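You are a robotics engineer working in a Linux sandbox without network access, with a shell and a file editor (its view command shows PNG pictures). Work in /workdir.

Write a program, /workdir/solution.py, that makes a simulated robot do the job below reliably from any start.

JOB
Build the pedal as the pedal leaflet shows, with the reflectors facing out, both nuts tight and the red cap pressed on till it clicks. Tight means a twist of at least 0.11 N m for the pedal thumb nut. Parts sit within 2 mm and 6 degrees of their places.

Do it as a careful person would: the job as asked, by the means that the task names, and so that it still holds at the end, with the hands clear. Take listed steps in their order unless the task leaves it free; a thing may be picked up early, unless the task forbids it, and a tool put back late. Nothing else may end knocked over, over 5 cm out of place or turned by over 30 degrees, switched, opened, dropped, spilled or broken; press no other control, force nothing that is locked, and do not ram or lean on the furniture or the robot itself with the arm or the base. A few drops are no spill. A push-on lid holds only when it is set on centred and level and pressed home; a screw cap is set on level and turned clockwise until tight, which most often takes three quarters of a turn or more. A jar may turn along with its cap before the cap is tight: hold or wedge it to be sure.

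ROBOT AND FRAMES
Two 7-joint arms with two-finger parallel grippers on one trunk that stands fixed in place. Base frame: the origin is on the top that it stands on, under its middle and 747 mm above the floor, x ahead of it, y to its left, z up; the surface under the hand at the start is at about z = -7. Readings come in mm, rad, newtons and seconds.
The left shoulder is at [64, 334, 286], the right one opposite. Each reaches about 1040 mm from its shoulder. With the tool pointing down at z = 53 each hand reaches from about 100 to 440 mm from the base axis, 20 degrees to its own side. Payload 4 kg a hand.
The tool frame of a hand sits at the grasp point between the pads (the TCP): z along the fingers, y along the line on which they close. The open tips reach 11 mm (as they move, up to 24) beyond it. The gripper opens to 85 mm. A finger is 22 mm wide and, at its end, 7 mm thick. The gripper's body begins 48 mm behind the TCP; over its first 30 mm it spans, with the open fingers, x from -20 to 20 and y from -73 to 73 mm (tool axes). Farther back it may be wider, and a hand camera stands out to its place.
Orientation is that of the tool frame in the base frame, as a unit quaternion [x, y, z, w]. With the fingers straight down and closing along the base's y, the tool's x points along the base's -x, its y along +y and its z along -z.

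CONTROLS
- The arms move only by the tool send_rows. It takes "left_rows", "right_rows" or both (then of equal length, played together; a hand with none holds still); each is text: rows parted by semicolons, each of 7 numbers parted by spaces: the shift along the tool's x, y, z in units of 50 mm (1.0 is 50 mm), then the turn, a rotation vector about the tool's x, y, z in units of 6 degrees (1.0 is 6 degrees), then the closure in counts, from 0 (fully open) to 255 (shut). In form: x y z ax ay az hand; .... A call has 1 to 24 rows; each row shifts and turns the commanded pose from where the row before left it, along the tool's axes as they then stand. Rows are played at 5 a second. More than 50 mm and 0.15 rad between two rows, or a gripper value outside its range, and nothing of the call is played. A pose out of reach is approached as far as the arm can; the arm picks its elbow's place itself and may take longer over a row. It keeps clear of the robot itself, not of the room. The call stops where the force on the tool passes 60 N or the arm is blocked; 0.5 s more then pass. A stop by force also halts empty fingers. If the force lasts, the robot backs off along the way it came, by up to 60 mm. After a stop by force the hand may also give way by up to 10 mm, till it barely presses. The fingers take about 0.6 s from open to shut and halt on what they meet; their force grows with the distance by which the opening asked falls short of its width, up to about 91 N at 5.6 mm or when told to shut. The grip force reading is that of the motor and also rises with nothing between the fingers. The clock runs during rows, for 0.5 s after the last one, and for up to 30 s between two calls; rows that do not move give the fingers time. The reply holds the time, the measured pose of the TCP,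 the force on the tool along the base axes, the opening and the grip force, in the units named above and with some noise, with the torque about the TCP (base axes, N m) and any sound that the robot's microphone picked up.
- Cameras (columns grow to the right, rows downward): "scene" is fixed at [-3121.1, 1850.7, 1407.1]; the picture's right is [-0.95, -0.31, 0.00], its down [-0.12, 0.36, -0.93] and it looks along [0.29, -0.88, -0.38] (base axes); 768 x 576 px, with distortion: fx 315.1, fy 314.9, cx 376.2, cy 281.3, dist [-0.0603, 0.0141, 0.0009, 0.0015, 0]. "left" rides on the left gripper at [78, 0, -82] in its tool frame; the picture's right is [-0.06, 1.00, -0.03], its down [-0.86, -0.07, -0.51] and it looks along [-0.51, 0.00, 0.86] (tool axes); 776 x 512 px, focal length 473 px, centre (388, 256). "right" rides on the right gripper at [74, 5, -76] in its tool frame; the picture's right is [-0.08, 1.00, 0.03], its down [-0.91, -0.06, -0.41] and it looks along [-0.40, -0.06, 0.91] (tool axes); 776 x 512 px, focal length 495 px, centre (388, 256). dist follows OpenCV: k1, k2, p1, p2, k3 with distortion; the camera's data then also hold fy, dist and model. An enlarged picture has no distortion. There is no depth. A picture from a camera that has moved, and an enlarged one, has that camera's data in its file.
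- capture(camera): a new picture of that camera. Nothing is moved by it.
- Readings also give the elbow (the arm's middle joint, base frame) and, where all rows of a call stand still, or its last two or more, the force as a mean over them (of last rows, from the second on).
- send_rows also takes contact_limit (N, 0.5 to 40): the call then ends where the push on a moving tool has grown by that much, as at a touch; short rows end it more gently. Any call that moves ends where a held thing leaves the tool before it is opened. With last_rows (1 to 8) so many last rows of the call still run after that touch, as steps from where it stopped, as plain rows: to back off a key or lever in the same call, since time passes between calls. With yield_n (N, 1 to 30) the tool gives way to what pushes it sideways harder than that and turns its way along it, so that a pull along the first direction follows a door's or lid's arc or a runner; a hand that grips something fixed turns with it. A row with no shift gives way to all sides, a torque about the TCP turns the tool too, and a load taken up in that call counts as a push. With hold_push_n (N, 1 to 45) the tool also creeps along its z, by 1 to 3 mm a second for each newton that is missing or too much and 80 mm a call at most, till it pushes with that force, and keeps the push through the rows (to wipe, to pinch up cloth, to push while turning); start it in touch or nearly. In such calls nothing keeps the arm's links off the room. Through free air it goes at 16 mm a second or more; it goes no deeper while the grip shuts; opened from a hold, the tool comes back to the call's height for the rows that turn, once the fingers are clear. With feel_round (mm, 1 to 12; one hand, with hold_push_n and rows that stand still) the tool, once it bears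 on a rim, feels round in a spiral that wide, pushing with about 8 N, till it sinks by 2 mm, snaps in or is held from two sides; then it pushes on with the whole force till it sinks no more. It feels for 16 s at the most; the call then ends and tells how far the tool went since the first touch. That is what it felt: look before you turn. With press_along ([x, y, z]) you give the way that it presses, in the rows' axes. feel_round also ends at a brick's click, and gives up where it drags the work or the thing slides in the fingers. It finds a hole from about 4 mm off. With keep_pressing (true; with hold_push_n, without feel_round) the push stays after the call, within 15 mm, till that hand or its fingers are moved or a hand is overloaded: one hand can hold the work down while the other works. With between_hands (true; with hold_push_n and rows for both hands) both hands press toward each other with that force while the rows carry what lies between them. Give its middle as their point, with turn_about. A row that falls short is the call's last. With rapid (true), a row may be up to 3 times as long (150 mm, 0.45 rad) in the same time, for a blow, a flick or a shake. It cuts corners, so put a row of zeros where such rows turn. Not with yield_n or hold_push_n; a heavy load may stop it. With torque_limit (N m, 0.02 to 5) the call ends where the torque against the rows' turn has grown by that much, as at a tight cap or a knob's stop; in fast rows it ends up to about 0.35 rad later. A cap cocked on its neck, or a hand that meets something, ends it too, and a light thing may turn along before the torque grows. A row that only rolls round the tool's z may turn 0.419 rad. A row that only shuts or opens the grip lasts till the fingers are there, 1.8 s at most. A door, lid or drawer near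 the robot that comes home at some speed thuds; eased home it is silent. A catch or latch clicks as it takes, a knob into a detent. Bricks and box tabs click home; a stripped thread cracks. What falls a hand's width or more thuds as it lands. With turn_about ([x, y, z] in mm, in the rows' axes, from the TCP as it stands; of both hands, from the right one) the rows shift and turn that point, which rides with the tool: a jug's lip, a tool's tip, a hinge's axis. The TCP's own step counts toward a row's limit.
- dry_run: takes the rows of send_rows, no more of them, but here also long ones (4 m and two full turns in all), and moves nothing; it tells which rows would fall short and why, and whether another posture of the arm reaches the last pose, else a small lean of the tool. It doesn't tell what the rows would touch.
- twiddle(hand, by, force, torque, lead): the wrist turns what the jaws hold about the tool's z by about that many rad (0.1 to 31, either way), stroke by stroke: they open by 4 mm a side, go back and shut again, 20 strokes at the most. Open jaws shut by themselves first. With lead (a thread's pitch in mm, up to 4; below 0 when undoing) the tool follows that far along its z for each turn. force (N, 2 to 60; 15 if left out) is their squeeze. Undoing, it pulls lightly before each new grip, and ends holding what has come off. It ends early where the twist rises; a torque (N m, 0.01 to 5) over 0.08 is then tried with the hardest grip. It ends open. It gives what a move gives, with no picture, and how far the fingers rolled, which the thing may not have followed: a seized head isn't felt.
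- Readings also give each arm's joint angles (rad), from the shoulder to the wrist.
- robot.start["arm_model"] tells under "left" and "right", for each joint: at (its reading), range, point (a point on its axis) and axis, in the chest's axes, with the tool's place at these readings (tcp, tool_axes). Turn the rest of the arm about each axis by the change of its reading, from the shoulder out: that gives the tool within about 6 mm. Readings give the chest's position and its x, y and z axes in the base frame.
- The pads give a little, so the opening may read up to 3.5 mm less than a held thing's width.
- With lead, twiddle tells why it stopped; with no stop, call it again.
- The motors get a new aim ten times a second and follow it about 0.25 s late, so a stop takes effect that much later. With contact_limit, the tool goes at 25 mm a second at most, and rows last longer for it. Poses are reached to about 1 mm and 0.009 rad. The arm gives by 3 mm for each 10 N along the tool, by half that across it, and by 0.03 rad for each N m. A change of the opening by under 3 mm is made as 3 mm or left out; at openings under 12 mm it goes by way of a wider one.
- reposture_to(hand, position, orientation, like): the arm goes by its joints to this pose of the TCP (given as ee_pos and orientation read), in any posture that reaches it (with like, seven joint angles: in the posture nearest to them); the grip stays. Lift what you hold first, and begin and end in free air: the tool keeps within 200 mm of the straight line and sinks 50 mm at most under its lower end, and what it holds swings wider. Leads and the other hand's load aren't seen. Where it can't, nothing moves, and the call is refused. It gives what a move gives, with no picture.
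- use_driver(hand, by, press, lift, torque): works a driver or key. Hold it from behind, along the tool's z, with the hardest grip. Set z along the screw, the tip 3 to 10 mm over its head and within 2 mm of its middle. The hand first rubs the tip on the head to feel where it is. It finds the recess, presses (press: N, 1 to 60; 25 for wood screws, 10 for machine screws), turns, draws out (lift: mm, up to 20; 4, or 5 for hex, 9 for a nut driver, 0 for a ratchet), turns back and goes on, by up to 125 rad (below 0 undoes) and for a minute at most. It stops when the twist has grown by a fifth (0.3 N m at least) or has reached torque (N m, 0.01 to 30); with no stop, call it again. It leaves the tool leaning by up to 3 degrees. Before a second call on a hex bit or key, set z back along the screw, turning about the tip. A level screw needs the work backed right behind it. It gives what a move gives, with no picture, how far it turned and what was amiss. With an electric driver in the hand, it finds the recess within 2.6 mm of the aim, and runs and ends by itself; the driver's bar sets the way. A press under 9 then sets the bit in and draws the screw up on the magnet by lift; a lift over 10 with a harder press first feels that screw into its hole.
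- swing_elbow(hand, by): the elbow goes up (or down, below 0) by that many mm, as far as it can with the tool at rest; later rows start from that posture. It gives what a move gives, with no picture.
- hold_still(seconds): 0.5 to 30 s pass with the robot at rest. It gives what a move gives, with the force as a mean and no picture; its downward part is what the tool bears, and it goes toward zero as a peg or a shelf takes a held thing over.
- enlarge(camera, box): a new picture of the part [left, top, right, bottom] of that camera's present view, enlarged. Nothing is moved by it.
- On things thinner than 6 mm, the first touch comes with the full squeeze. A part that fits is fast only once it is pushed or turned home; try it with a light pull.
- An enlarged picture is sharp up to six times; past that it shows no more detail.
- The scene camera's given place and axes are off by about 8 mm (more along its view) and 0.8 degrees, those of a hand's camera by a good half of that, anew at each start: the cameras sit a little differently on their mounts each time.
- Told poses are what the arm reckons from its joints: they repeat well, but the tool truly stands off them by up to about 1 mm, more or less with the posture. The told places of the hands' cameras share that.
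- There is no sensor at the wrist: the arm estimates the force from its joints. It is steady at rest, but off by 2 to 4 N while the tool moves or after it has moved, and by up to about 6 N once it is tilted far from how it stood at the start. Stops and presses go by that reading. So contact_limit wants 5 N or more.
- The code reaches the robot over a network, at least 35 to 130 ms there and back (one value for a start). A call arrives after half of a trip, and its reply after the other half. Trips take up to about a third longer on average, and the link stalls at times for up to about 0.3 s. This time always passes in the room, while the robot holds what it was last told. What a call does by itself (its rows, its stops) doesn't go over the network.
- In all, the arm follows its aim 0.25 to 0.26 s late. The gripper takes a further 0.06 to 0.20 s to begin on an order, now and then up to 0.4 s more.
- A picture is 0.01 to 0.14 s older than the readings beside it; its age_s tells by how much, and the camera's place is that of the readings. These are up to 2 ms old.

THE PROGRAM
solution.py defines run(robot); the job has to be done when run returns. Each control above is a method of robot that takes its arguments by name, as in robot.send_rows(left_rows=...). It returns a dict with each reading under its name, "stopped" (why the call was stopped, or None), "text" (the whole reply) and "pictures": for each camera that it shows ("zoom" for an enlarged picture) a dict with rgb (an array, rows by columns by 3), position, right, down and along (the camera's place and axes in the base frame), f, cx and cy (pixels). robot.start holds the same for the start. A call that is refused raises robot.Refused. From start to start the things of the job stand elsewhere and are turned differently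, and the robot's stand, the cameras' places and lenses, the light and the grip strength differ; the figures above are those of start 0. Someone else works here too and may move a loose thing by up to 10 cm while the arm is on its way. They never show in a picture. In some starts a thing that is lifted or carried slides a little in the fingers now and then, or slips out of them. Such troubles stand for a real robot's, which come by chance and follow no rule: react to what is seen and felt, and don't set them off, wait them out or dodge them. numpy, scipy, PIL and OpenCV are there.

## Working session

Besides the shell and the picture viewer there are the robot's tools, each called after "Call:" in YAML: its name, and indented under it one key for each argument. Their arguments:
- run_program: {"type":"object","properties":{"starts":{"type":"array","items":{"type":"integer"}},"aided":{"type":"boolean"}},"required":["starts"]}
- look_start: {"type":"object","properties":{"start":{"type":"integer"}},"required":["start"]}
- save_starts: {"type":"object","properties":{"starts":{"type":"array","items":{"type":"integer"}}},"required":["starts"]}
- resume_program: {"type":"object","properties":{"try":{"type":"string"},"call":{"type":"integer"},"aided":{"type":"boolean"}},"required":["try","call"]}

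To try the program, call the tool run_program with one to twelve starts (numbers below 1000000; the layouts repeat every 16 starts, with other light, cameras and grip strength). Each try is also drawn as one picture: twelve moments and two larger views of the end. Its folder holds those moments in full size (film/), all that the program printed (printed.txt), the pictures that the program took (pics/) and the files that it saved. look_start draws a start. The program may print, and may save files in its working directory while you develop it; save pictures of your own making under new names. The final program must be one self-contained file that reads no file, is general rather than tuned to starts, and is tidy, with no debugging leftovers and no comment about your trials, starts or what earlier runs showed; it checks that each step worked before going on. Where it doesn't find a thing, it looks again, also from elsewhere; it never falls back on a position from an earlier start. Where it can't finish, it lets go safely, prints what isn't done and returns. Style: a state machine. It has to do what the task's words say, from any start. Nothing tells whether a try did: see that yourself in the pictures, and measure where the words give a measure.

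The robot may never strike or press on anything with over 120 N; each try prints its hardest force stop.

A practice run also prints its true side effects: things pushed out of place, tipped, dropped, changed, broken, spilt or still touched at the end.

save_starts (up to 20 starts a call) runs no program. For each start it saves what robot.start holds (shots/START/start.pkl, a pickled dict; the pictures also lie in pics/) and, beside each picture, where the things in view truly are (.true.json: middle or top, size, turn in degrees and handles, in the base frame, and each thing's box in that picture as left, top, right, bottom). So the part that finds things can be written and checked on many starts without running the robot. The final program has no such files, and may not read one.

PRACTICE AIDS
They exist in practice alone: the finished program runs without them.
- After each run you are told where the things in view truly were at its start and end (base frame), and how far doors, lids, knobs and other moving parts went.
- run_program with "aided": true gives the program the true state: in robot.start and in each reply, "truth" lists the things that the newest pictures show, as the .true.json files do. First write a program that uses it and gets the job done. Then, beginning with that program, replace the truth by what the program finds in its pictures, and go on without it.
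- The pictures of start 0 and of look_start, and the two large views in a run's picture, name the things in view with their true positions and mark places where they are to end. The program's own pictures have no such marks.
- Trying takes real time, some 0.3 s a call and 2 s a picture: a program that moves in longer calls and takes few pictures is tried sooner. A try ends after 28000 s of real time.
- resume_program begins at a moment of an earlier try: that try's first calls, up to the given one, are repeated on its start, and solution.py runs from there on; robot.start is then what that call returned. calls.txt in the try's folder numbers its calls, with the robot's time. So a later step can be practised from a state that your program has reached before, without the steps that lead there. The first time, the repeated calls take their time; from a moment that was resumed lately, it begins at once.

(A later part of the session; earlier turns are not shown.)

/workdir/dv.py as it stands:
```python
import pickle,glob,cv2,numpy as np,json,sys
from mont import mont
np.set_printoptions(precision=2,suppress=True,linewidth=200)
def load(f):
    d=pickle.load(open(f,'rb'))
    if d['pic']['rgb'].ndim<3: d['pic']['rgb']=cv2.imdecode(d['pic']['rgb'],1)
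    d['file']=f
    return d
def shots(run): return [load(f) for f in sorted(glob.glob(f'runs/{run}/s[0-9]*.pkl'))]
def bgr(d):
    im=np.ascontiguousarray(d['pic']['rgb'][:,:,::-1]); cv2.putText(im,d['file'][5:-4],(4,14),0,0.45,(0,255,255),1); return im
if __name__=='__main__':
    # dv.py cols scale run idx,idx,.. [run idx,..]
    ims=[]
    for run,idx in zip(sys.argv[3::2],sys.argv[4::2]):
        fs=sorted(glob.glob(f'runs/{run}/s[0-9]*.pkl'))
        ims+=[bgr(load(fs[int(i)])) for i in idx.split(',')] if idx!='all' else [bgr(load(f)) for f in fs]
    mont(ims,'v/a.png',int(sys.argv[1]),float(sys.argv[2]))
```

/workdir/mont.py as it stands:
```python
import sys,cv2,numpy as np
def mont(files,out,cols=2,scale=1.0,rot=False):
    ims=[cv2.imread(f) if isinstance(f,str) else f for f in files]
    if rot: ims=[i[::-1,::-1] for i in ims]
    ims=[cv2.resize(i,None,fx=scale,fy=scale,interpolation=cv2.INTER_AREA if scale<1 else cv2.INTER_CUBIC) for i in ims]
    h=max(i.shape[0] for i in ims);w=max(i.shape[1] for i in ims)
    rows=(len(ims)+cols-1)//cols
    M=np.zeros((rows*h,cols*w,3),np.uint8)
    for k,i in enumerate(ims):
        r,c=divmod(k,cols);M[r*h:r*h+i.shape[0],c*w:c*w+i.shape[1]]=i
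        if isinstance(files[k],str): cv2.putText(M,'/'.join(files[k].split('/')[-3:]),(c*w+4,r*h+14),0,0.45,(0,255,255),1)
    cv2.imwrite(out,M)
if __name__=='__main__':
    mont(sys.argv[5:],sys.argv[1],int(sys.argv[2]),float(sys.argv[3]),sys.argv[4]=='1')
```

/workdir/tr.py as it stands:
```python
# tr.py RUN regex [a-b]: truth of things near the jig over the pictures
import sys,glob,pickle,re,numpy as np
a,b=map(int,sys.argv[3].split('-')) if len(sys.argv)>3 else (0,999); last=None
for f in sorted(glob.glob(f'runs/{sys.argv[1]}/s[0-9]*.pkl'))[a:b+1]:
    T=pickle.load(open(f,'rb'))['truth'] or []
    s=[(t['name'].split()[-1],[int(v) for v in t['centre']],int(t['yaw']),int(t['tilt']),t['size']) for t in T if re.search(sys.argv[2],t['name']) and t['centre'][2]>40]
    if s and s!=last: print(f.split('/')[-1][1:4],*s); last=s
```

```bash
cd /workdir && python3 lg.py $(ls runs | grep ^030) | grep -v "TEST DROP\|slipped out as" | cut -c1-200
```

```text
== 030_start27
lower bearing t0: SURVE@0 PICK@56
   RECOV@73 INSPE@74
       study #23 0.5s bearing m0.73 [ 192.53 -154.45 3.97] yaw-0.0 tilt[-0. 0.] | err[ 2.5 -1.4 -6. ] yaw-97 tilt0
       >> inspect: no bearing is where one was thought to be
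   SEARC@81
       tread block m0.25 [147.66 316.64 -9.65] yaw8.9 tilt[-0. -0.]
   INSPE@109
       study #37 0.5s bearing m0.67 [ 190.21 -153.02 9.17] yaw0.0 tilt[ 0. -0.] | err[ 0.2 -0. -0.8] yaw-97 tilt0
   PICK@115 CARRY@127 INSER@130 CHECK@135
barrel t235: PICK@138
   RECOV@149 INSPE@150
       study #45 0.6s barrel m0.68 [ 143.42 -207.76 12.4 ] yaw115.4 tilt[51.8 24.6] | err[ 0.8 0.2 -0.6] yaw115 tilt90
   PICK@158
       plan left [ 200.38 -180.7 22.53] head-155 pitch60 w23.5 open36 cost33 seat
   CARRY@167 INSER@170 PRESS@179 CHECK@187
upper bearing t321: PICK@190
   RECOV@202 INSPE@203
       study #53 0.5s bearing m0.77 [ 201.93 -138.05 2.42] yaw0.0 tilt[ 0. -0.] | err[-0.1 -0. 0.5] yaw-90 tilt0
   PICK@210 CARRY@218 INSER@221 PRESS@226 CHECK@233
first tread block t382: PICK@236
   RECOV@254 INSPE@255
       study #61 1.2s tread block m0.75 [150.87 251.03 5.35] yaw-79.4 tilt[-45.5 34.9] | err[-0.1 0.4 0.4] yaw52 tilt90
   PICK@262
       plan right [153.03 249.37 13.89] head143 pitch60 w18.9 open31 cost36 seat
   CARRY@271 INSER@274 CHECK@279
second tread block t472: INSPE@286
       study #67 1.4s tread block m0.78 [152.2 317.26 -10.01] yaw-171.7 tilt[-0. -0.] | err[ 0.2 -0. -0.8] yaw-172 tilt0
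   PICK@294
       >> pick: the right arm can't follow the planned way
   RECOV@298 INSPE@299
       study #69 1.5s tread block m0.78 [152.07 317.15 -10.71] yaw-171.9 tilt[-0. -0.] | err[ 0.1 -0.1 -1.4] yaw-172 tilt0
   PICK@306
       plan left [160.64 318.38 52.24] head8 pitch-38 w18.9 open31 cost18 STAGE
   RECOV@323 INSPE@324
       study #73 2.9s tread block m0.64 [146.7 234.84 2.88] yaw-11.7 tilt[ 2.2 57.2] | err[ 0.3 0.9 -0.4] yaw177 tilt90
   PICK@331
       plan right [143.51 239.56 20.44] head-91 pitch-19 w18.9 open31 cost30 STAGE
       confirm #74 0.1s tread block m0.21 [144.94 232.8 2.84] yaw-13.9 tilt[ 4.4 57.1] | err[-0.2 -1.2 -0.4] yaw177 tilt90 moved[-1.8 -2. -0. ]
   INSPE@339
       study #76 3.1s tread block m0.62 [148.41 294.74 0.48] yaw-3.5 tilt[ -3.5 -57.2] | err[0.6 0.4 0.5] yaw177 tilt90
   PICK@347
       plan left [146.89 236.77 26. ] head-93 pitch-30 w24.8 open37 cost26 STAGE
   PICK@358
       plan left [146.5 236.46 26. ] head-93 pitch-30 w24.8 open37 cost26 STAGE
   SET_D@367 INSPE@375
       study #82 1.4s tread block m0.87 [331.7 5.77 2.89] yaw120.3 tilt[-0. -0.] | err[-0.3 -0.5 1.1] yaw120 tilt0
   PICK@382 CARRY@390 INSER@393 CHECK@400
first reflector t691: PICK@403
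   RECOV@419 INSPE@420
       study #90 0.7s reflector m0.82 [281.91 225.16 4.78] yaw-10.5 tilt[ 46.7 -33.1] | err[-0.2 1.2 0.8] yaw-2 tilt90
   PICK@427
       plan right [335.02 187.52 22.71] head145 pitch60 w11.3 open23 cost35 seat
   CARRY@437
       follow_jig #93 0.0s jig m0.59 [216.76 65.29 40.84] yaw-92.3 tilt[0. 0.] | err[ 0.8 -1.7 0.4] yaw-93 tilt0 sz-0.004
   INSER@440 CHECK@445
       follow_jig #94 0.0s jig m0.62 [215.6 64.97 40.75] yaw-92.5 tilt[0. 0.] | err[-0.4 -2. 0.3] yaw-93 tilt0 sz-0.021
  
second reflector t781: PICK@452
   RECOV@465 INSPE@466
       study #98 0.9s reflector m0.78 [317.03 403.36 3.39] yaw-86.1 tilt[-27.8 -50.1] | err[-0.2 0.7 -0.6] yaw-177 tilt90
   PICK@478
       plan left [318.29 405.63 26.39] head61 pitch-38 w11.3 open23 cost17 STAGE
   SET_D@487 INSPE@496
       study #103 0.7s reflector m0.88 [330.19 4.61 3.53] yaw93.4 tilt[-49.5 -28.9] | err[-0.1 -0.2 -0.5] yaw179 tilt90
   PICK@503
       plan left [335.93 7.97 22.71] head-150 pitch60 w11.3 open23 cost42 seat
   CARRY@513 INSER@516 CHECK@521
end plate t915: PICK@524
   RECOV@536 INSPE@537
       study #111 0.8s end plate m0.77 [ 312.61 -152.79 13.79] yaw90.6 tilt[-0. -0.] | err[0.6 0.2 0.2] yaw91 tilt0
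   PICK@544 CARRY@555 INSER@558 CHECK@563
red cap t979: PICK@566
   RECOV@583 INSPE@584
       study #119 0.3s red cap m0.00 [ 157.52 -268.09 1.89] yaw-0.0 tilt[0. 0.] | err[-58.5 130.9 11. ] yaw104 tilt0
       >> inspect: no red cap is where one was thought to be
   SEARC@592 INSPE@621
       study #133 0.3s red cap m0.84 [ 215.78 -398.55 -9.56] yaw-0.0 tilt[0. 0.] | err[-0.2 0.5 -0.4] yaw104 tilt0
   PICK@627 CARRY@643 INSER@646 PRESS@651 CHECK@659
first thumb nut t1137: PICK@662
   RECOV@674 INSPE@675
       study #141 0.6s thumb nut m0.67 [142.78 -96.91 -4.25] yaw49.8 tilt[ 34. -28.7] | err[ 0.7 -0.2 0.9] yaw-2 tilt45
   PICK@682
       plan left [ 152.2 -104.88 26.74] head-40 pitch-30 w17.4 open29 cost20 seat
   RECOV@692 INSPE@693
       study #145 0.4s thumb nut m0.76 [200.91 -69.14 -0.49] yaw0.0 tilt[-0. -0.] | err[-0.1 -0.1 -2.9] yaw171 tilt180
   PICK@700
       confirm #146 0.0s thumb nut m0.57 [201.75 -68.13 12.72] yaw0.0 tilt[-0. 0.] | err[ 0.7 0.9 -2.9] yaw171 tilt180 moved[ 0.8 1. 13.2]
   PICK@703
       plan left [215.8 -64.36 24.69] head-165 pitch60 w17.4 open29 cost42 STAGE
       confirm #147 0.0s thumb nut m0.59 [201.93 -68.73 -0.53] yaw0.0 tilt[ 0. -0.] | err[ 0.9 0.3 -2.9] yaw171 tilt180 moved[ 0.2 -0.6 -13.3]
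   PICK@707
       confirm #148 0.0s thumb nut m0.56 [201.87 -67.8 12.69] yaw0.0 tilt[-0. -0.] | err[ 0.9 1.2 -2.9] yaw171 tilt180 moved[-0.1 0.9 13.2]
   PICK@710
       plan left [215.93 -64.04 24.69] head-165 pitch60 w17.4 open29 cost42 STAGE
       confirm #149 0.0s thumb nut m0.59 [201.95 -68.78 -0.56] yaw-0.0 tilt[0. 0.] | err[ 1. 0.2 -2.9] yaw171 tilt180 moved[ 0.1 -1. -13.3]
   PICK@714
       confirm #150 0.0s thumb nut m0.59 [201.65 -68.03 12.65] yaw-0.0 tilt[-0. -0.] | err[ 0.7 1. -3. ] yaw171 tilt180 moved[-0.3 0.8 13.2]
   PICK@717
       plan left [215.71 -64.26 24.69] head-165 pitch60 w17.4 open29 cost42 STAGE
       confirm #151 0.0s thumb nut m0.58 [201.85 -68.97 -0.6 ] yaw-0.0 tilt[ 0. -0.] | err[ 0.9 0. -3. ] yaw171 tilt180 moved[ 0.2 -0.9 -13.3]
   PICK@721
       confirm #152 0.0s thumb nut m0.60 [201.87 -68.23 12.62] yaw-0.0 tilt[-0. 0.] | err[ 0.9 0.8 -3. ] yaw171 tilt180 moved[ 0. 0.7 13.2]
   PICK@724
       plan left [215.93 -64.46 24.69] head-165 pitch60 w17.4 open29 cost42 STAGE
       confirm #153 0.1s thumb nut m0.59 [201.85 -68.76 -0.63] yaw-0.0 tilt[ 0. -0.] | err[ 0.8 0.2 -3. ] yaw171 tilt180 moved[ -0. -0.5 -13.3]
   PICK@728
       confirm #154 0.0s thumb nut m0.57 [201.82 -68.13 12.57] yaw-0.0 tilt[-0. 0.] | err[ 0.8 0.9 -3. ] yaw171 tilt180 moved[-0. 0.6 13.2]
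   PICK@731
       plan left [215.88 -64.36 24.69] head-165 pitch60 w17.4 open29 cost42 STAGE
       confirm #155 0.0s thumb nut m0.55 [201.85 -68.82 -0.68] yaw-0.0 tilt[ 0. -0.] | err[ 0.8 0.2 -3.1] yaw171 tilt180 moved[ 0. -0.7 -13.3]
   PICK@735
       confirm #156 0.0s thumb nut m0.59 [201.73 -68.01 12.53] yaw-0.0 tilt[-0. 0.] | err[ 0.7 1. -3.1] yaw171 tilt180 moved[-0.1 0.8 13.2]
   PICK@738
       plan left [215.79 -64.24 24.69] head-165 pitch60 w17.4 open29 cost43 STAGE
       confirm #157 0.0s thumb nut m0.59 [201.85 -68.62 -0.72] yaw-0.0 tilt[ 0. -0.] | err[ 0.8 0.4 -3.1] yaw171 tilt180 moved[ 0.1 -0.6 -13.3]
   PICK@742
       confirm #158 0.0s thumb nut m0.59 [201.66 -68.28 12.49] yaw-0.0 tilt[-0. 0.] | err[ 0.7 0.7 -3.1] yaw171 tilt180 moved[-0.2 0.3 13.2]
   PICK@745
       plan left [215.71 -64.51 24.69] head-165 pitch60 w17.4 open29 cost43 STAGE
       confirm #159 0.0s thumb nut m0.59 [201.92 -68.77 -0.76] yaw-0.0 tilt[ 0. -0.] | err[ 0.9 0.2 -3.1] yaw171 tilt180 moved[ 0.3 -0.5 -13.3]
   PICK@749
       confirm #160 0.0s thumb nut m0.59 [201.8 -68.09 12.44] yaw-0.0 tilt[-0. 0.] | err[ 0.8 0.9 -3.2] yaw171 tilt180 moved[-0.1 0.7 13.2]
   PICK@752
       plan left [215.86 -64.32 24.69] head-165 pitch60 w17.4 open29 cost43 STAGE
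       confirm #161 0.0s thumb nut m0.60 [201.79 -68.72 -0.81] yaw-0.0 tilt[ 0. -0.] | err[ 0.8 0.3 -3.2] yaw171 tilt180 moved[ -0. -0.6 -13.3]
   PICK@756
       confirm #162 0.0s thumb nut m0.59 [201.66 -68.17 12.41] yaw-0.0 tilt[-0. 0.] | err[ 0.7 0.8 -3.2] yaw171 tilt180 moved[-0.1 0.6 13.2]
   PICK@759
       plan left [215.72 -64.4 24.69] head-165 pitch60 w17.4 open29 cost43 STAGE
       confirm #163 0.0s thumb nut m0.59 [201.77 -68.79 -0.84] yaw-0.0 tilt[ 0. -0.] | err[ 0.8 0.2 -3.2] yaw171 tilt180 moved[ 0.1 -0.6 -13.2]
   PICK@763
       confirm #164 0.0s thumb nut m0.60 [201.8 -68.27 12.36] yaw-0.0 tilt[-0. 0.] | err[ 0.8 0.7 -3.3] yaw171 tilt180 moved[ 0. 0.5 13.2]
   PICK@766
       plan left [215.85 -64.5 24.69] head-165 pitch60 w17.4 open29 cost43 STAGE
       confirm #165 0.0s thumb nut m0.59 [201.79 -68.75 -0.89] yaw-0.0 tilt[ 0. -0.] | err[ 0.8 0.2 -3.3] yaw171 tilt180 moved[ -0. -0.5 -13.2]
   PICK@770
       confirm #166 0.0s thumb nut m0.58 [201.87 -67.98 12.32] yaw-0.0 tilt[-0. 0.] | err[ 0.9 1. -3.3] yaw171 tilt180 moved[ 0.1 0.8 13.2]
   PICK@773
       plan left [215.92 -64.22 24.69] head-165 pitch60 w17.4 open29 cost43 STAGE
       confirm #167 0.1s thumb nut m0.58 [201.82 -68.71 -0.92] yaw-0.0 tilt[ 0. -0.] | err[ 0.8 0.3 -3.3] yaw171 tilt180 moved[ -0. -0.7 -13.2]
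   PICK@777
       confirm #168 0.0s thumb nut m0.59 [201.92 -68.17 12.3 ] yaw-0.0 tilt[-0. 0.] | err[ 0.9 0.8 -3.3] yaw171 tilt180 moved[ 0.1 0.5 13.2]
   PICK@780
       plan left [215.98 -64.4 24.69] head-165 pitch60 w17.4 open29 cost43 STAGE
       confirm #169 0.0s thumb nut m0.57 [201.89 -68.81 -0.95] yaw-0.0 tilt[ 0. -0.] | err[ 0.9 0.2 -3.3] yaw171 tilt180 moved[ -0. -0.6 -13.2]
   PICK@784
       confirm #170 0.0s thumb nut m0.54 [201.72 -67.88 12.27] yaw-0.0 tilt[-0. 0.] | err[ 0.7 1.1 -3.3] yaw171 tilt180 moved[-0.2 0.9 13.2]
   PICK@787
       plan left [215.78 -64.11 24.69] head-165 pitch60 w17.4 open29 cost43 STAGE
       confirm #171 0.0s thumb nut m0.58 [201.85 -68.81 -0.97] yaw-0.0 tilt[ 0. -0.] | err[ 0.9 0.2 -3.4] yaw171 tilt180 moved[ 0.1 -0.9 -13.2]
   PICK@791
       confirm #172 0.0s thumb nut m0.59 [201.95 -68.02 12.24] yaw-0.0 tilt[-0. 0.] | err[ 0.9 1. -3.4] yaw171 tilt180 moved[ 0.1 0.8 13.2]
   PICK@794
       plan left [216. -64.26 24.69] head-165 pitch60 w17.4 open29 cost43 STAGE
       confirm #173 0.1s thumb nut m0.59 [201.75 -68.63 -1. ] yaw-0.0 tilt[ 0. -0.] | err[ 0.8 0.4 -3.4] yaw171 tilt180 moved[ -0.2 -0.6 -13.2]
   PICK@798
       confirm #174 0.1s thumb nut m0.60 [201.91 -68.22 12.21] yaw-0.0 tilt[-0. 0.] | err[ 0.9 0.8 -3.4] yaw171 tilt180 moved[ 0.2 0.4 13.2]
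   PICK@801
       plan left [215.96 -64.46 24.69] head-165 pitch60 w17.4 open29 cost43 STAGE
       confirm #175 0.0s thumb nut m0.58 [201.72 -68.74 -1.04] yaw-0.0 tilt[ 0. -0.] | err[ 0.7 0.3 -3.4] yaw171 tilt180 moved[ -0.2 -0.5 -13.2]
   PICK@805
       confirm #176 0.0s thumb nut m0.59 [201.59 -68.04 12.18] yaw-0.0 tilt[-0. 0.] | err[ 0.6 1. -3.4] yaw171 tilt180 moved[-0.1 0.7 13.2]
   PICK@808
       plan left [215.65 -64.28 24.69] head-165 pitch60 w17.4 open29 cost43 STAGE
       confirm #177 0.1s thumb nut m0.57 [201.95 -68.8 -1.07] yaw-0.0 tilt[ 0. -0.] | err[ 0.9 0.2 -3.5] yaw171 tilt180 moved[ 0.4 -0.8 -13.2]
   PICK@812
       confirm #178 0.1s thumb nut m0.54 [201.72 -67.82 12.15] yaw-0.0 tilt[-0. 0.] | err[ 0.7 1.2 -3.5] yaw171 tilt180 moved[-0.2 1. 13.2]
   PICK@815
       plan left [215.78 -64.05 24.69] head-165 pitch60 w17.4 open29 cost43 STAGE
       confirm #179 0.1s thumb nut m0.59 [201.95 -68.95 -1.1 ] yaw-0.0 tilt[ 0. -0.] | err[ 1. 0. -3.5] yaw171 tilt180 moved[ 0.2 -1.1 -13.2]
   PICK@819
       confirm #180 0.1s thumb nut m0.60 [201.73 -68.09 12.12] yaw-0.0 tilt[-0. 0.] | err[ 0.7 0.9 -3.5] yaw171 tilt180 moved[-0.2 0.9 13.2]
   PICK@822
       plan left [215.78 -64.32 24.69] head-165 pitch60 w17.4 open29 cost43 STAGE
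       confirm #181 0.1s thumb nut m0.58 [201.74 -68.9 -1.13] yaw-0.0 tilt[ 0. -0.] | err[ 0.7 0.1 -3.5] yaw171 tilt180 moved[ 0. -0.8 -13.2]
   WITHD@826 PARK@826
       >> Not done: first thumb nut, second thumb nut
  
== 030_start29
lower bearing t0: SURVE@0 PICK@57
   RECOV@73 INSPE@74
       study #23 0.5s bearing m0.82 [ 221.31 -200.37 7.01] yaw0.0 tilt[ 0. -0.] | err[-0.7 -1.4 2.1] yaw83 tilt0
   PICK@81
       confirm #24 0.0s bearing m0.89 [ 221.2 -200.15 7.02] yaw0.0 tilt[ 0. -0.] | err[-0.8 -1.1 2.2] yaw83 tilt0 moved[-0.1 0.2 0. ]
   CARRY@89 INSER@92 CHECK@97
barrel t168: PICK@100
   RECOV@114 INSPE@115
       study #31 1.3s barrel m0.60 [ 195.68 -498.44 4.97] yaw145.3 tilt[32.2 47.3] | err[-2. -0.9 -1.7] yaw-34 tilt90
   PICK@127
       plan left [ 230.42 -447.33 17.87] head-124 pitch45 w24.0 open36 cost16 STAGE
       >> pick: the left arm can't follow the planned way
   RECOV@133 INSPE@134
       study #33 0.3s barrel m0.67 [ 197.21 -497.27 4.75] yaw146.4 tilt[31.7 47.7] | err[-0.7 0.5 -0.2] yaw-34 tilt90
   PICK@142
       plan right [ 207.21 -477.94 21.8 ] head-124 pitch54 w24.0 open36 cost56 seat
   CARRY@152
       find_in_hand #36 0.0s barrel m0.53 d[ 0.38 -3.13 -0.16] r[ 0.14 -0.73 0.01] | err[-0.2 -0.5 -0.4] yaw129 tilt180 sz-0.003
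   INSER@156 PRESS@165 CHECK@172
upper bearing t300: PICK@175
   RECOV@191 INSPE@192
       study #41 0.5s bearing m0.90 [ 131.24 -237.05 -5.38] yaw-0.0 tilt[-0. -0.] | err[ 0.2 -0.1 0.8] yaw113 tilt180
   PICK@199 CARRY@207 INSER@210 PRESS@215 CHECK@222
first tread block t377: PICK@225
   RECOV@237 INSPE@238
       study #49 1.1s tread block m0.83 [295.65 210.97 7.26] yaw-178.1 tilt[ 0. -0.] | err[-0.4 -0.1 2.1] yaw-178 tilt0
   PICK@245
       confirm #50 0.1s tread block m0.73 [296.17 210.92 7.21] yaw-178.0 tilt[ 0. -0.] | err[ 0.1 -0.2 2.1] yaw-178 tilt0 moved[ 0.5 -0.1 -0. ]
   CARRY@255
       find_in_hand #52 0.0s tread block m0.51 d[0.39 0.1 0.57] r[-0.13 -0.09 -0.03] | err[0.1 0.7 2. ] yaw-88 tilt0 sz-0.020
   INSER@258 CHECK@263
second tread block t443: PICK@266
       plan left [139.67 -80.91 59.76] head-156 pitch-0 w25.3 open37 cost6 STAGE
       confirm #54 0.1s tread block m0.00 [139.81 -82.41 -6.1 ] yaw103.1 tilt[ 0. -0.] | err[44.3 7.6 21.8] yaw103 tilt90 moved[-0.7 0.4 -0. ]
   INSPE@274
       study #56 2.8s tread block m0.49 [ 64.85 -97.06 4.6 ] yaw103.2 tilt[55.8 13.1] | err[-0.6 -0. 1.6] yaw103 tilt90
   PICK@281
       plan left [115.12 -83.2 18.42] head-167 pitch0 w25.3 open37 cost15 STAGE
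   RECOV@292 INSPE@293
       study #60 1.4s tread block m0.85 [ 67.02 -79.57 3.46] yaw79.4 tilt[ 56.3 -10.6] | err[-0.3 -0.3 0.5] yaw79 tilt90
   PICK@300
       plan left [ 76.87 -79.36 18.42] head-11 pitch0 w25.3 open37 cost16 STAGE
   SET_D@308
       find_in_hand #63 0.0s tread block m0.63 d[0.52 0.08 1.78] r[-0.25 -2.82 -0.15] | err[-0.3 0.2 -1. ] yaw79 tilt90 sz-0.020
   INSPE@316
       study #65 1.1s tread block m0.82 [332.38 20.75 16.84] yaw0.0 tilt[ 0. -57.3] | err[-0.6 -0.1 1.8] yaw0 tilt90
   PICK@323
       plan left [334.42 -38.23 31.07] head90 pitch30 w25.3 open37 cost25 STAGE
       confirm #66 0.1s tread block m0.85 [332.19 20.56 16.8 ] yaw-0.0 tilt[ -0. -57.3] | err[-0.8 -0.3 1.8] yaw0 tilt90 moved[-0.2 -0.2 -0. ]
   SET_D@332
       find_in_hand #68 0.0s tread block m0.69 d[-0.51 -0.24 7. ] r[-0.31 0.28 -0. ] | err[-0.8 1.3 -4.4] yaw0 tilt90 sz0.001
   INSPE@340
       study #70 1.2s tread block m0.82 [331.78 -6.43 6.21] yaw-30.6 tilt[0. 0.] | err[-0.5 -0.5 1.1] yaw-30 tilt180
   PICK@347 CARRY@358 INSER@361 CHECK@366
first reflector t628: PICK@369
   RECOV@381 INSPE@382
       study #78 0.6s reflector m0.88 [255.53 226.96 7.82] yaw43.4 tilt[ 24.6 -51.8] | err[-0.6 -0.1 0.8] yaw3 tilt90
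   PICK@389
       plan right [279.87 175.7 31.44] head115 pitch30 w11.5 open23 cost35 STAGE
   SET_D@398 INSPE@407
       study #83 0.7s reflector m0.84 [330.42 -7.31 4.68] yaw122.0 tilt[0. 0.] | err[-0.6 -0.3 -0.4] yaw120 tilt180
   PICK@414 CARRY@425 INSER@428 CHECK@433
second reflector t738: PICK@436
   RECOV@452 INSPE@453
       study #91 0.7s reflector m0.84 [237.37 242.9 7.62] yaw-161.2 tilt[-28. -50.] | err[-0.2 -0.2 0.6] yaw-177 tilt90
   PICK@460
       plan left [207.97 190.36 31.44] head-119 pitch-30 w11.5 open23 cost15 STAGE
       confirm #92 0.0s reflector m0.22 [236.74 242.25 7.52] yaw175.0 tilt[-28. -50.] | err[-0.9 -0.8 0.5] yaw-177 tilt90 moved[-0.6 -0.6 -0.1]
   INSPE@468
       study #94 0.7s reflector m0.92 [237.2 242.45 7.93] yaw-159.9 tilt[-28. -50.] | err[-0.4 -0.6 0.9] yaw-177 tilt90
   PICK@475
       plan left [207.74 189.95 31.44] head-119 pitch-30 w11.5 open23 cost14 STAGE
       confirm #95 0.0s reflector m0.19 [236.57 242.02 7.83] yaw177.5 tilt[-28. -50.] | err[-1. -1.1 0.8] yaw-177 tilt90 moved[-0.6 -0.4 -0.1]
   INSPE@479
       study #97 0.7s reflector m0.94 [236.94 242.38 7.49] yaw-144.7 tilt[-28. -50.] | err[-0.7 -0.7 0.5] yaw-177 tilt90
   PICK@486
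       plan left [207.47 189.88 31.44] head-119 pitch-30 w11.5 open23 cost15 STAGE
       confirm #98 0.0s reflector m0.20 [237.21 242.2 7.42] yaw-174.5 tilt[-28. -50.] | err[-0.4 -0.9 0.4] yaw-177 tilt90 moved[ 0.3 -0.2 -0.1]
   INSPE@490
       study #100 0.7s reflector m0.91 [237.34 242.42 9.36] yaw104.8 tilt[-28. -50.] | err[-0.3 -0.7 2.4] yaw-177 tilt90
   PICK@497
       plan left [207.88 189.91 31.44] head-119 pitch-30 w11.5 open23 cost10 STAGE
       confirm #101 0.0s reflector m0.35 [235.92 240.51 9.15] yaw92.3 tilt[-28. -50.] | err[-1.7 -2.6 2.2] yaw-177 tilt90 moved[-1.4 -1.9 -0.2]
   SET_D@506
       find_in_hand #103 0.0s reflector m0.73 d[ 0.88 -0.11 0.62] r[0.33 1.15 0.93] | err[-1.3 -2.2 1.5] yaw132 tilt90 sz0.004
   INSPE@514
       study #105 0.7s reflector m0.85 [330.22 -9.23 5.71] yaw29.8 tilt[0. 0.] | err[ 0.2 -1.2 0.6] yaw29 tilt0
   PICK@521 CARRY@531 INSER@534 CHECK@539
end plate t917: PICK@542
   RECOV@558 INSPE@559
       study #113 0.9s end plate m0.82 [ 338.28 -249.69 19.15] yaw76.6 tilt[0. 0.] | err[-0.7 -0.7 2.6] yaw-103 tilt0
   PICK@566
       confirm #114 0.0s end plate m0.73 [ 338.2 -248.68 19.12] yaw76.7 tilt[ 0. -0.] | err[-0.8 0.3 2.6] yaw-103 tilt0 moved[-0.1 1. -0. ]
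   CARRY@577 INSER@580 CHECK@585
red cap t993: PICK@588
   RECOV@600 INSPE@601
       study #121 0.3s red cap m0.84 [ 390.8 -386.7 6.83] yaw-0.0 tilt[ 0. -0.] | err[-1.2 0.3 -0.4] yaw-122 tilt180
   PICK@608
       plan left [ 379.55 -380.2 18.94] head-30 pitch52 w17.1 open29 cost31 STAGE
   SET_D@624 INSPE@632
       study #126 0.3s red cap m0.66 [328.66 -14.32 14.71] yaw-179.5 tilt[-0.5 57.3] | err[-0.4 -1. 0.7] yaw178 tilt85
   PICK@639
       plan right [328.46 7.41 28.52] head-89 pitch52 w17.1 open29 cost28 STAGE
   SET_D@652
       find_in_hand #129 0.0s red cap m0.63 d[-0.28 0.01 0.44] r[-0.22 -4.67 0. ] | err[-0.7 -0.6 0.3] yaw178 tilt85 sz0.007
   INSPE@661
       study #131 0.3s red cap m0.73 [330.82 -9.43 5.48] yaw-0.0 tilt[-0. 0.] | err[-0.2 -0.4 -0.3] yaw-23 tilt0
   PICK@668 CARRY@678 INSER@681 PRESS@685 CHECK@692
first thumb nut t1175: PICK@695
   RECOV@707 INSPE@708
       study #139 1.2s thumb nut m0.53 [ 389.39 -309.45 10.95] yaw29.8 tilt[ 5.3 -0.6] | err[-10. 7.5 16.7] yaw-1 tilt180
   PICK@715
       confirm #140 0.0s thumb nut m0.15 [ 393.17 -307.74 10.91] yaw29.8 tilt[ 5.3 -0.6] | err[-6.2 9.2 16.6] yaw-1 tilt180 moved[ 3.8 1.7 -0. ]
   INSPE@722
       study #142 0.4s thumb nut m0.72 [ 399.05 -316.88 6.83] yaw-0.0 tilt[-0. -0.] | err[-0.9 0.1 -0.9] yaw-1 tilt180
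   PICK@729
       plan left [ 386.89 -313.62 21.32] head-15 pitch52 w17.7 open30 cost39 STAGE
   SET_D@742
       find_in_hand #145 0.0s thumb nut m0.70 d[-0.7 -0.06 3.18] r[-0.43 -3.78 -0. ] | err[-0.3 -0.6 -4.4] yaw4 tilt178 sz-0.011
   INSPE@750
       study #147 0.4s thumb nut m0.74 [333.41 -19.38 14.95] yaw-178.5 tilt[-1.5 57.3] | err[-0.8 -0.6 0.9] yaw1 tilt90
   PICK@757
       plan right [332.8 3.86 28.5 ] head-89 pitch52 w17.8 open30 cost27 STAGE
   SET_D@769 INSPE@778
       study #152 0.4s thumb nut m0.79 [329.6 -8.23 5.61] yaw-0.0 tilt[0. 0.] | err[-0.4 -0.2 0.4] yaw157 tilt0
   PICK@785 CARRY@793 INSER@796 TIGHT@800
       >> TEST END
   WITHD@800 PARK@800
       >> Not done: first thumb nut, second thumb nut
  
== 030_start30
lower bearing t0: SURVE@0 PICK@55
   RECOV@71 INSPE@72
       study #23 0.5s bearing m0.83 [234.12 -87.13 3.68] yaw-0.0 tilt[ 0. -0.] | err[ 0.1 -0.1 -1.3] yaw-122 tilt180
   PICK@79 CARRY@87 INSER@90 CHECK@95
barrel t164: PICK@98
       plan left [ 137.41 -277.58 56.21] head30 pitch-20 w23.3 open35 cost8 seat
   RECOV@112 INSPE@113
       study #31 0.4s barrel m0.78 [ 66.45 -212.59 4.64] yaw64.9 tilt[ 51.9 -24.3] | err[ 0.6 -0.3 -0.4] yaw65 tilt90
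   PICK@121
       plan left [ 85.5 -217.56 19.15] head155 pitch54 w23.3 open29 cost75 seat
   CARRY@135
       find_in_hand #34 0.0s barrel m0.60 d[ 0.9 -1.45 -0.78] r[-0.86 -3.12 0. ] | err[-0.4 -1.4 -0.4] yaw-94 tilt180 sz0.002
   INSER@139 PRESS@192 CHECK@199
upper bearing t331: PICK@202
   RECOV@214 INSPE@215
       study #39 0.5s bearing m0.83 [ 215.24 -120.53 4.4 ] yaw-0.0 tilt[-0. -0.] | err[ 0.2 -0.5 -0.6] yaw38 tilt180
   PICK@222 CARRY@230 INSER@233 PRESS@238 CHECK@245
first tread block t388: PICK@248
   RECOV@261 INSPE@262
       study #47 1.4s tread block m0.75 [351.81 261.68 14.81] yaw-143.5 tilt[ 10.5 -56.3] | err[ 0.3 0.3 -0.2] yaw175 tilt90
   PICK@269
       plan right [362.32 205.11 29.19] head101 pitch30 w18.7 open31 cost10 STAGE
   SET_D@282 INSPE@291
       study #52 1.1s tread block m0.77 [342.89 9.54 3.76] yaw-29.8 tilt[ 0. -0.] | err[-0.4 -0.4 -0.3] yaw-30 tilt0
   PICK@298 CARRY@308 INSER@311
       >> insert: the first tread block stops 2.6 mm above its seat
   RECOV@315 CARRY@316
       find_in_hand #56 0.1s tread block m0.62 d[-0.2 -0.05 3.45] r[ 0. -0.2 0.2] | err[-0.1 0.9 -1.1] yaw-94 tilt0 sz-0.008
   INSER@319 CHECK@324
second tread block t528: PICK@327
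   RECOV@340 INSPE@341
       study #61 1.1s tread block m0.82 [360.69 195.09 18.85] yaw142.0 tilt[21.4 53.2] | err[-0.1 -0.2 -0.1] yaw-4 tilt90
   PICK@348
       plan left [382.16 248.46 31.04] head-112 pitch30 w18.7 open31 cost19 STAGE
   SET_D@357 INSPE@366
       study #66 1.2s tread block m0.79 [349.47 6.25 4.27] yaw-150.1 tilt[ 0. -0.] | err[-0.2 0.3 0.2] yaw-150 tilt180
   PICK@373 CARRY@381 INSER@384 CHECK@389
first reflector t636: PICK@392
   RECOV@404 INSPE@405
       study #74 1.8s reflector m0.59 [331.12 377.48 6. ] yaw68.7 tilt[ 30. -48.8] | err[-0.7 -0.2 -0. ] yaw176 tilt90
   PICK@412
       plan left [329.72 379.76 28.41] head122 pitch-38 w11.1 open23 cost20 STAGE
       confirm #75 0.0s reflector m0.00 [332.21 376.73 6.02] yaw-47.5 tilt[ 29.9 -48.9] | err[ 0.3 -1. 0. ] yaw176 tilt90 moved[ 1.1 -0.7 0. ]
   INSPE@417
       study #77 2.0s reflector m0.52 [331.71 377.84 5.79] yaw96.5 tilt[ 29.5 -49.1] | err[-0.4 -0. -0.2] yaw176 tilt90
   PICK@424
       plan left [330.33 380.13 28.41] head121 pitch-38 w11.1 open23 cost20 STAGE
       confirm #78 0.0s reflector m0.00 [332.42 377. 5.77] yaw90.1 tilt[ 29.8 -48.9] | err[ 0.5 -0.8 -0.2] yaw176 tilt90 moved[ 0.7 -0.8 -0. ]
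   INSPE@429
       study #80 2.0s reflector m0.59 [331.86 377.95 6.27] yaw100.6 tilt[ 29.9 -48.9] | err[-0. 0.2 0.3] yaw176 tilt90
   PICK@436
       plan left [330.47 380.23 28.41] head121 pitch-38 w11.1 open23 cost19 STAGE
       confirm #81 0.0s reflector m0.00 [332.28 377.48 6.21] yaw83.7 tilt[ 29.8 -49. ] | err[ 0.3 -0.3 0.2] yaw176 tilt90 moved[ 0.4 -0.5 -0.1]
   INSPE@441
       study #83 1.9s reflector m0.57 [331.59 377.71 5.89] yaw93.1 tilt[ 29.8 -48.9] | err[-0.3 -0.1 -0.1] yaw176 tilt90
   PICK@448
       plan left [330.2 380. 28.41] head121 pitch-38 w11.1 open23 cost20 STAGE
       confirm #84 0.0s reflector m0.00 [332.27 377.03 5.89] yaw-47.9 tilt[ 30. -48.8] | err[ 0.4 -0.7 -0.1] yaw176 tilt90 moved[ 0.7 -0.7 -0. ]
   INSPE@453
       study #86 1.9s reflector m0.62 [331.69 377.87 5.78] yaw44.8 tilt[ 29.9 -48.8] | err[-0.2 0.2 0.4] yaw176 tilt90
   PICK@460
       plan left [331.21 380.72 29.59] head121 pitch-38 w11.1 open23 cost19 STAGE
       confirm #87 0.0s reflector m0.00 [332.17 376.71 5.85] yaw44.9 tilt[ 30. -48.8] | err[ 0.3 -1. 0.4] yaw176 tilt90 moved[ 0.5 -1.2 0.1]
   INSPE@465
       study #89 0.8s reflector m0.64 [331.57 377.5 5.88] yaw44.9 tilt[ 30.1 -48.8] | err[-0.2 -0.2 0.5] yaw176 tilt90
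   PICK@472
       plan left [331.09 380.35 29.59] head122 pitch-38 w11.1 open23 cost19 STAGE
       confirm #90 0.0s reflector m0.00 [332.27 377.03 5.93] yaw44.8 tilt[ 30. -48.8] | err[ 0.4 -0.7 0.5] yaw176 tilt90 moved[ 0.7 -0.5 0. ]
   INSPE@477
       study #92 1.9s reflector m0.61 [331.65 377.69 5.86] yaw44.8 tilt[ 29.9 -48.8] | err[-0.2 -0. 0.4] yaw176 tilt90
   PICK@484
       plan left [331.18 380.55 29.59] head121 pitch-38 w11.1 open23 cost19 STAGE
       confirm #93 0.0s reflector m0.00 [331.49 377.32 5.68] yaw44.9 tilt[ 30. -48.8] | err[-0.3 -0.4 0.3] yaw176 tilt90 moved[-0.2 -0.4 -0.2]
   INSPE@489
       study #95 0.8s reflector m0.65 [331.53 377.81 5.77] yaw44.8 tilt[ 29.9 -48.8] | err[-0.3 0.1 0.3] yaw176 tilt90
   PICK@496
       plan left [331.06 380.66 29.59] head121 pitch-38 w11.1 open23 cost19 STAGE
       confirm #96 0.0s reflector m0.00 [331.55 377.48 5.59] yaw44.8 tilt[ 30. -48.8] | err[-0.3 -0.2 0.2] yaw176 tilt90 moved[ 0. -0.3 -0.2]
   INSPE@501
       study #98 1.9s reflector m0.58 [331.7 377.78 5.75] yaw44.7 tilt[ 29.8 -48.9] | err[-0.2 0. 0.3] yaw176 tilt90
   PICK@508
       plan left [331.23 380.63 29.59] head121 pitch-38 w11.1 open23 cost20 STAGE
       confirm #99 0.0s reflector m0.00 [331.9 377.12 5.59] yaw44.9 tilt[ 30. -48.8] | err[ 0.1 -0.6 0.2] yaw176 tilt90 moved[ 0.2 -0.7 -0.2]
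   INSPE@513
       study #101 1.9s reflector m0.62 [331.8 377.77 6.06] yaw105.0 tilt[ 29.9 -48.9] | err[-0.1 0. 0.1] yaw176 tilt90
   PICK@520
       plan left [330.4 380.06 28.41] head121 pitch-38 w11.1 open23 cost20 STAGE
       confirm #102 0.0s reflector m0.00 [332.23 376.96 6.06] yaw-53.4 tilt[ 29.9 -48.9] | err[ 0.4 -0.8 0.1] yaw176 tilt90 moved[ 0.4 -0.8 -0. ]
   INSPE@525
       study #104 1.9s reflector m0.58 [332.14 377.87 6.29] yaw108.2 tilt[ 29.8 -49. ] | err[0.2 0.1 0.3] yaw176 tilt90
   PICK@532
       plan left [330.75 380.16 28.41] head121 pitch-38 w11.1 open23 cost19 STAGE
       confirm #105 0.0s reflector m0.00 [332.08 377.44 6.27] yaw-38.3 tilt[ 29.9 -48.8] | err[ 0.2 -0.3 0.3] yaw176 tilt90 moved[-0.1 -0.4 -0. ]
   INSPE@537
       study #107 2.0s reflector m0.56 [331.69 377.86 6.15] yaw96.4 tilt[ 30. -48.8] | err[-0.1 0.2 0.2] yaw176 tilt90
   PICK@544
       plan left [330.28 380.15 28.41] head122 pitch-38 w11.1 open23 cost20 STAGE
       confirm #108 0.0s reflector m0.00 [331.93 377.32 6.12] yaw-53.1 tilt[ 30. -48.8] | err[ 0.1 -0.4 0.1] yaw176 tilt90 moved[ 0.2 -0.5 -0. ]
   INSPE@549
       study #110 1.9s reflector m0.60 [331.93 377.82 6.45] yaw105.6 tilt[ 29.8 -48.9] | err[0. 0.1 0.4] yaw176 tilt90
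   PICK@556
       plan left [330.54 380.11 28.41] head121 pitch-38 w11.1 open23 cost19 STAGE
       confirm #111 0.0s reflector m0.00 [331.94 377.95 6.34] yaw51.3 tilt[ 29.8 -48.9] | err[0. 0.2 0.3] yaw176 tilt90 moved[ 0. 0.1 -0.1]
   INSPE@561
       study #113 1.9s reflector m0.61 [331.92 377.77 6.15] yaw126.3 tilt[ 30. -48.8] | err[0.1 0.1 0.1] yaw176 tilt90
   PICK@568
       plan left [330.52 380.05 28.41] head122 pitch-38 w11.1 open23 cost20 STAGE
       confirm #114 0.0s reflector m0.00 [331.99 377.29 6.12] yaw-59.5 tilt[ 30. -48.8] | err[ 0.2 -0.4 0.1] yaw176 tilt90 moved[ 0.1 -0.5 -0. ]
   INSPE@573
       study #116 1.8s reflector m0.56 [331.8 377.73 6.04] yaw118.0 tilt[ 29.8 -48.9] | err[-0.1 -0. 0. ] yaw176 tilt90
   PICK@580
       plan left [330.41 380.02 28.41] head121 pitch-38 w11.1 open23 cost20 STAGE
       confirm #117 0.0s reflector m0.00 [331.76 377.7 6.03] yaw-23.7 tilt[ 29.9 -48.9] | err[-0.1 -0. 0. ] yaw176 tilt90 moved[-0. -0. -0.]
   INSPE@585
       study #119 1.8s reflector m0.59 [331.77 377.82 6.43] yaw112.2 tilt[ 29.6 -49. ] | err[-0.2 0. 0.4] yaw176 tilt90
   PICK@592
       plan left [330.39 380.11 28.41] head121 pitch-38 w11.1 open23 cost19 STAGE
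       confirm #120 0.0s reflector m0.00 [332.07 377.25 6.43] yaw-5.1 tilt[ 29.9 -48.9] | err[ 0.2 -0.5 0.4] yaw176 tilt90 moved[ 0.3 -0.6 -0. ]
   INSPE@597
       study #122 1.7s reflector m0.57 [331.87 377.89 6.17] yaw97.6 tilt[ 29.9 -48.9] | err[-0. 0.2 0.2] yaw176 tilt90
   PICK@604
       plan left [330.47 380.18 28.41] head121 pitch-38 w11.1 open23 cost19 STAGE
       confirm #123 0.0s reflector m0.00 [332.26 377.14 6.12] yaw31.2 tilt[ 29.8 -48.9] | err[ 0.3 -0.6 0.1] yaw176 tilt90 moved[ 0.4 -0.7 -0. ]
   INSPE@609
       study #125 1.9s reflector m0.54 [331.9 377.69 6.15] yaw101.1 tilt[ 29.7 -49. ] | err[-0.1 -0.1 0.1] yaw176 tilt90
   PICK@616
       plan left [330.51 379.98 28.41] head121 pitch-38 w11.1 open23 cost19 STAGE
       confirm #126 0.0s reflector m0.00 [332.38 377.09 6.14] yaw-49.7 tilt[ 29.9 -48.8] | err[ 0.5 -0.6 0.1] yaw176 tilt90 moved[ 0.5 -0.6 -0. ]
   INSPE@621
       study #128 1.8s reflector m0.59 [331.72 377.77 6.05] yaw100.4 tilt[ 29.5 -49.1] | err[-0.3 -0.1 0. ] yaw176 tilt90
   PICK@628
       plan left [330.34 380.06 28.41] head121 pitch-38 w11.1 open23 cost19 STAGE
       confirm #129 0.0s reflector m0.00 [332.29 376.84 6.06] yaw-43.0 tilt[ 29.9 -48.8] | err[ 0.4 -0.9 0.1] yaw176 tilt90 moved[ 0.6 -0.9 0. ]
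   INSPE@633
       study #131 1.8s reflector m0.55 [331.69 377.63 6.18] yaw99.7 tilt[ 30.1 -48.8] | err[-0.1 -0.1 0.2] yaw176 tilt90
   PICK@640
       plan left [330.29 379.91 28.41] head122 pitch-38 w11.1 open23 cost20 STAGE
       confirm #132 0.0s reflector m0.00 [331.95 377.28 6.16] yaw-23.8 tilt[ 29.9 -48.9] | err[ 0.1 -0.4 0.2] yaw176 tilt90 moved[ 0.3 -0.3 -0. ]
   INSPE@645
       study #134 1.8s reflector m0.60 [331.94 377.9 6.34] yaw101.9 tilt[ 29.9 -48.9] | err[0.1 0.2 0.3] yaw176 tilt90
   WITHD@652 PARK@652
       >> Not done: first reflector, second reflector, end plate, red cap, first thumb nut, second thumb nut
  
```

```bash
cd /workdir && python3 dv.py 4 0.5 030_start27 141,143,144,145,146,147 && cp v/a.png v/b.png && python3 dv.py 4 0.5 030_start30 73,74,75,78 && cp v/a.png v/c.png && python3 dv.py 4 0.5 030_start29 91,92,138,139 && python3 - <<'E'
import cv2,numpy as np
a=[cv2.imread(f'v/{n}.png') for n in 'bca']; w=max(x.shape[1] for x in a)
cv2.imwrite('v/a.png',np.vstack([np.pad(x,((0,0),(0,w-x.shape[1]),(0,0))) for x in a]))
E
python3 tr.py 030_start29 'block' 20-55 | cut -c1-200
```

```text
052 ('block', [214, -62, 168], -88, 0, [26.0, 19.0, 62.0])
053 ('block', [214, -61, 76], -88, 0, [26.0, 19.0, 62.0])
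```

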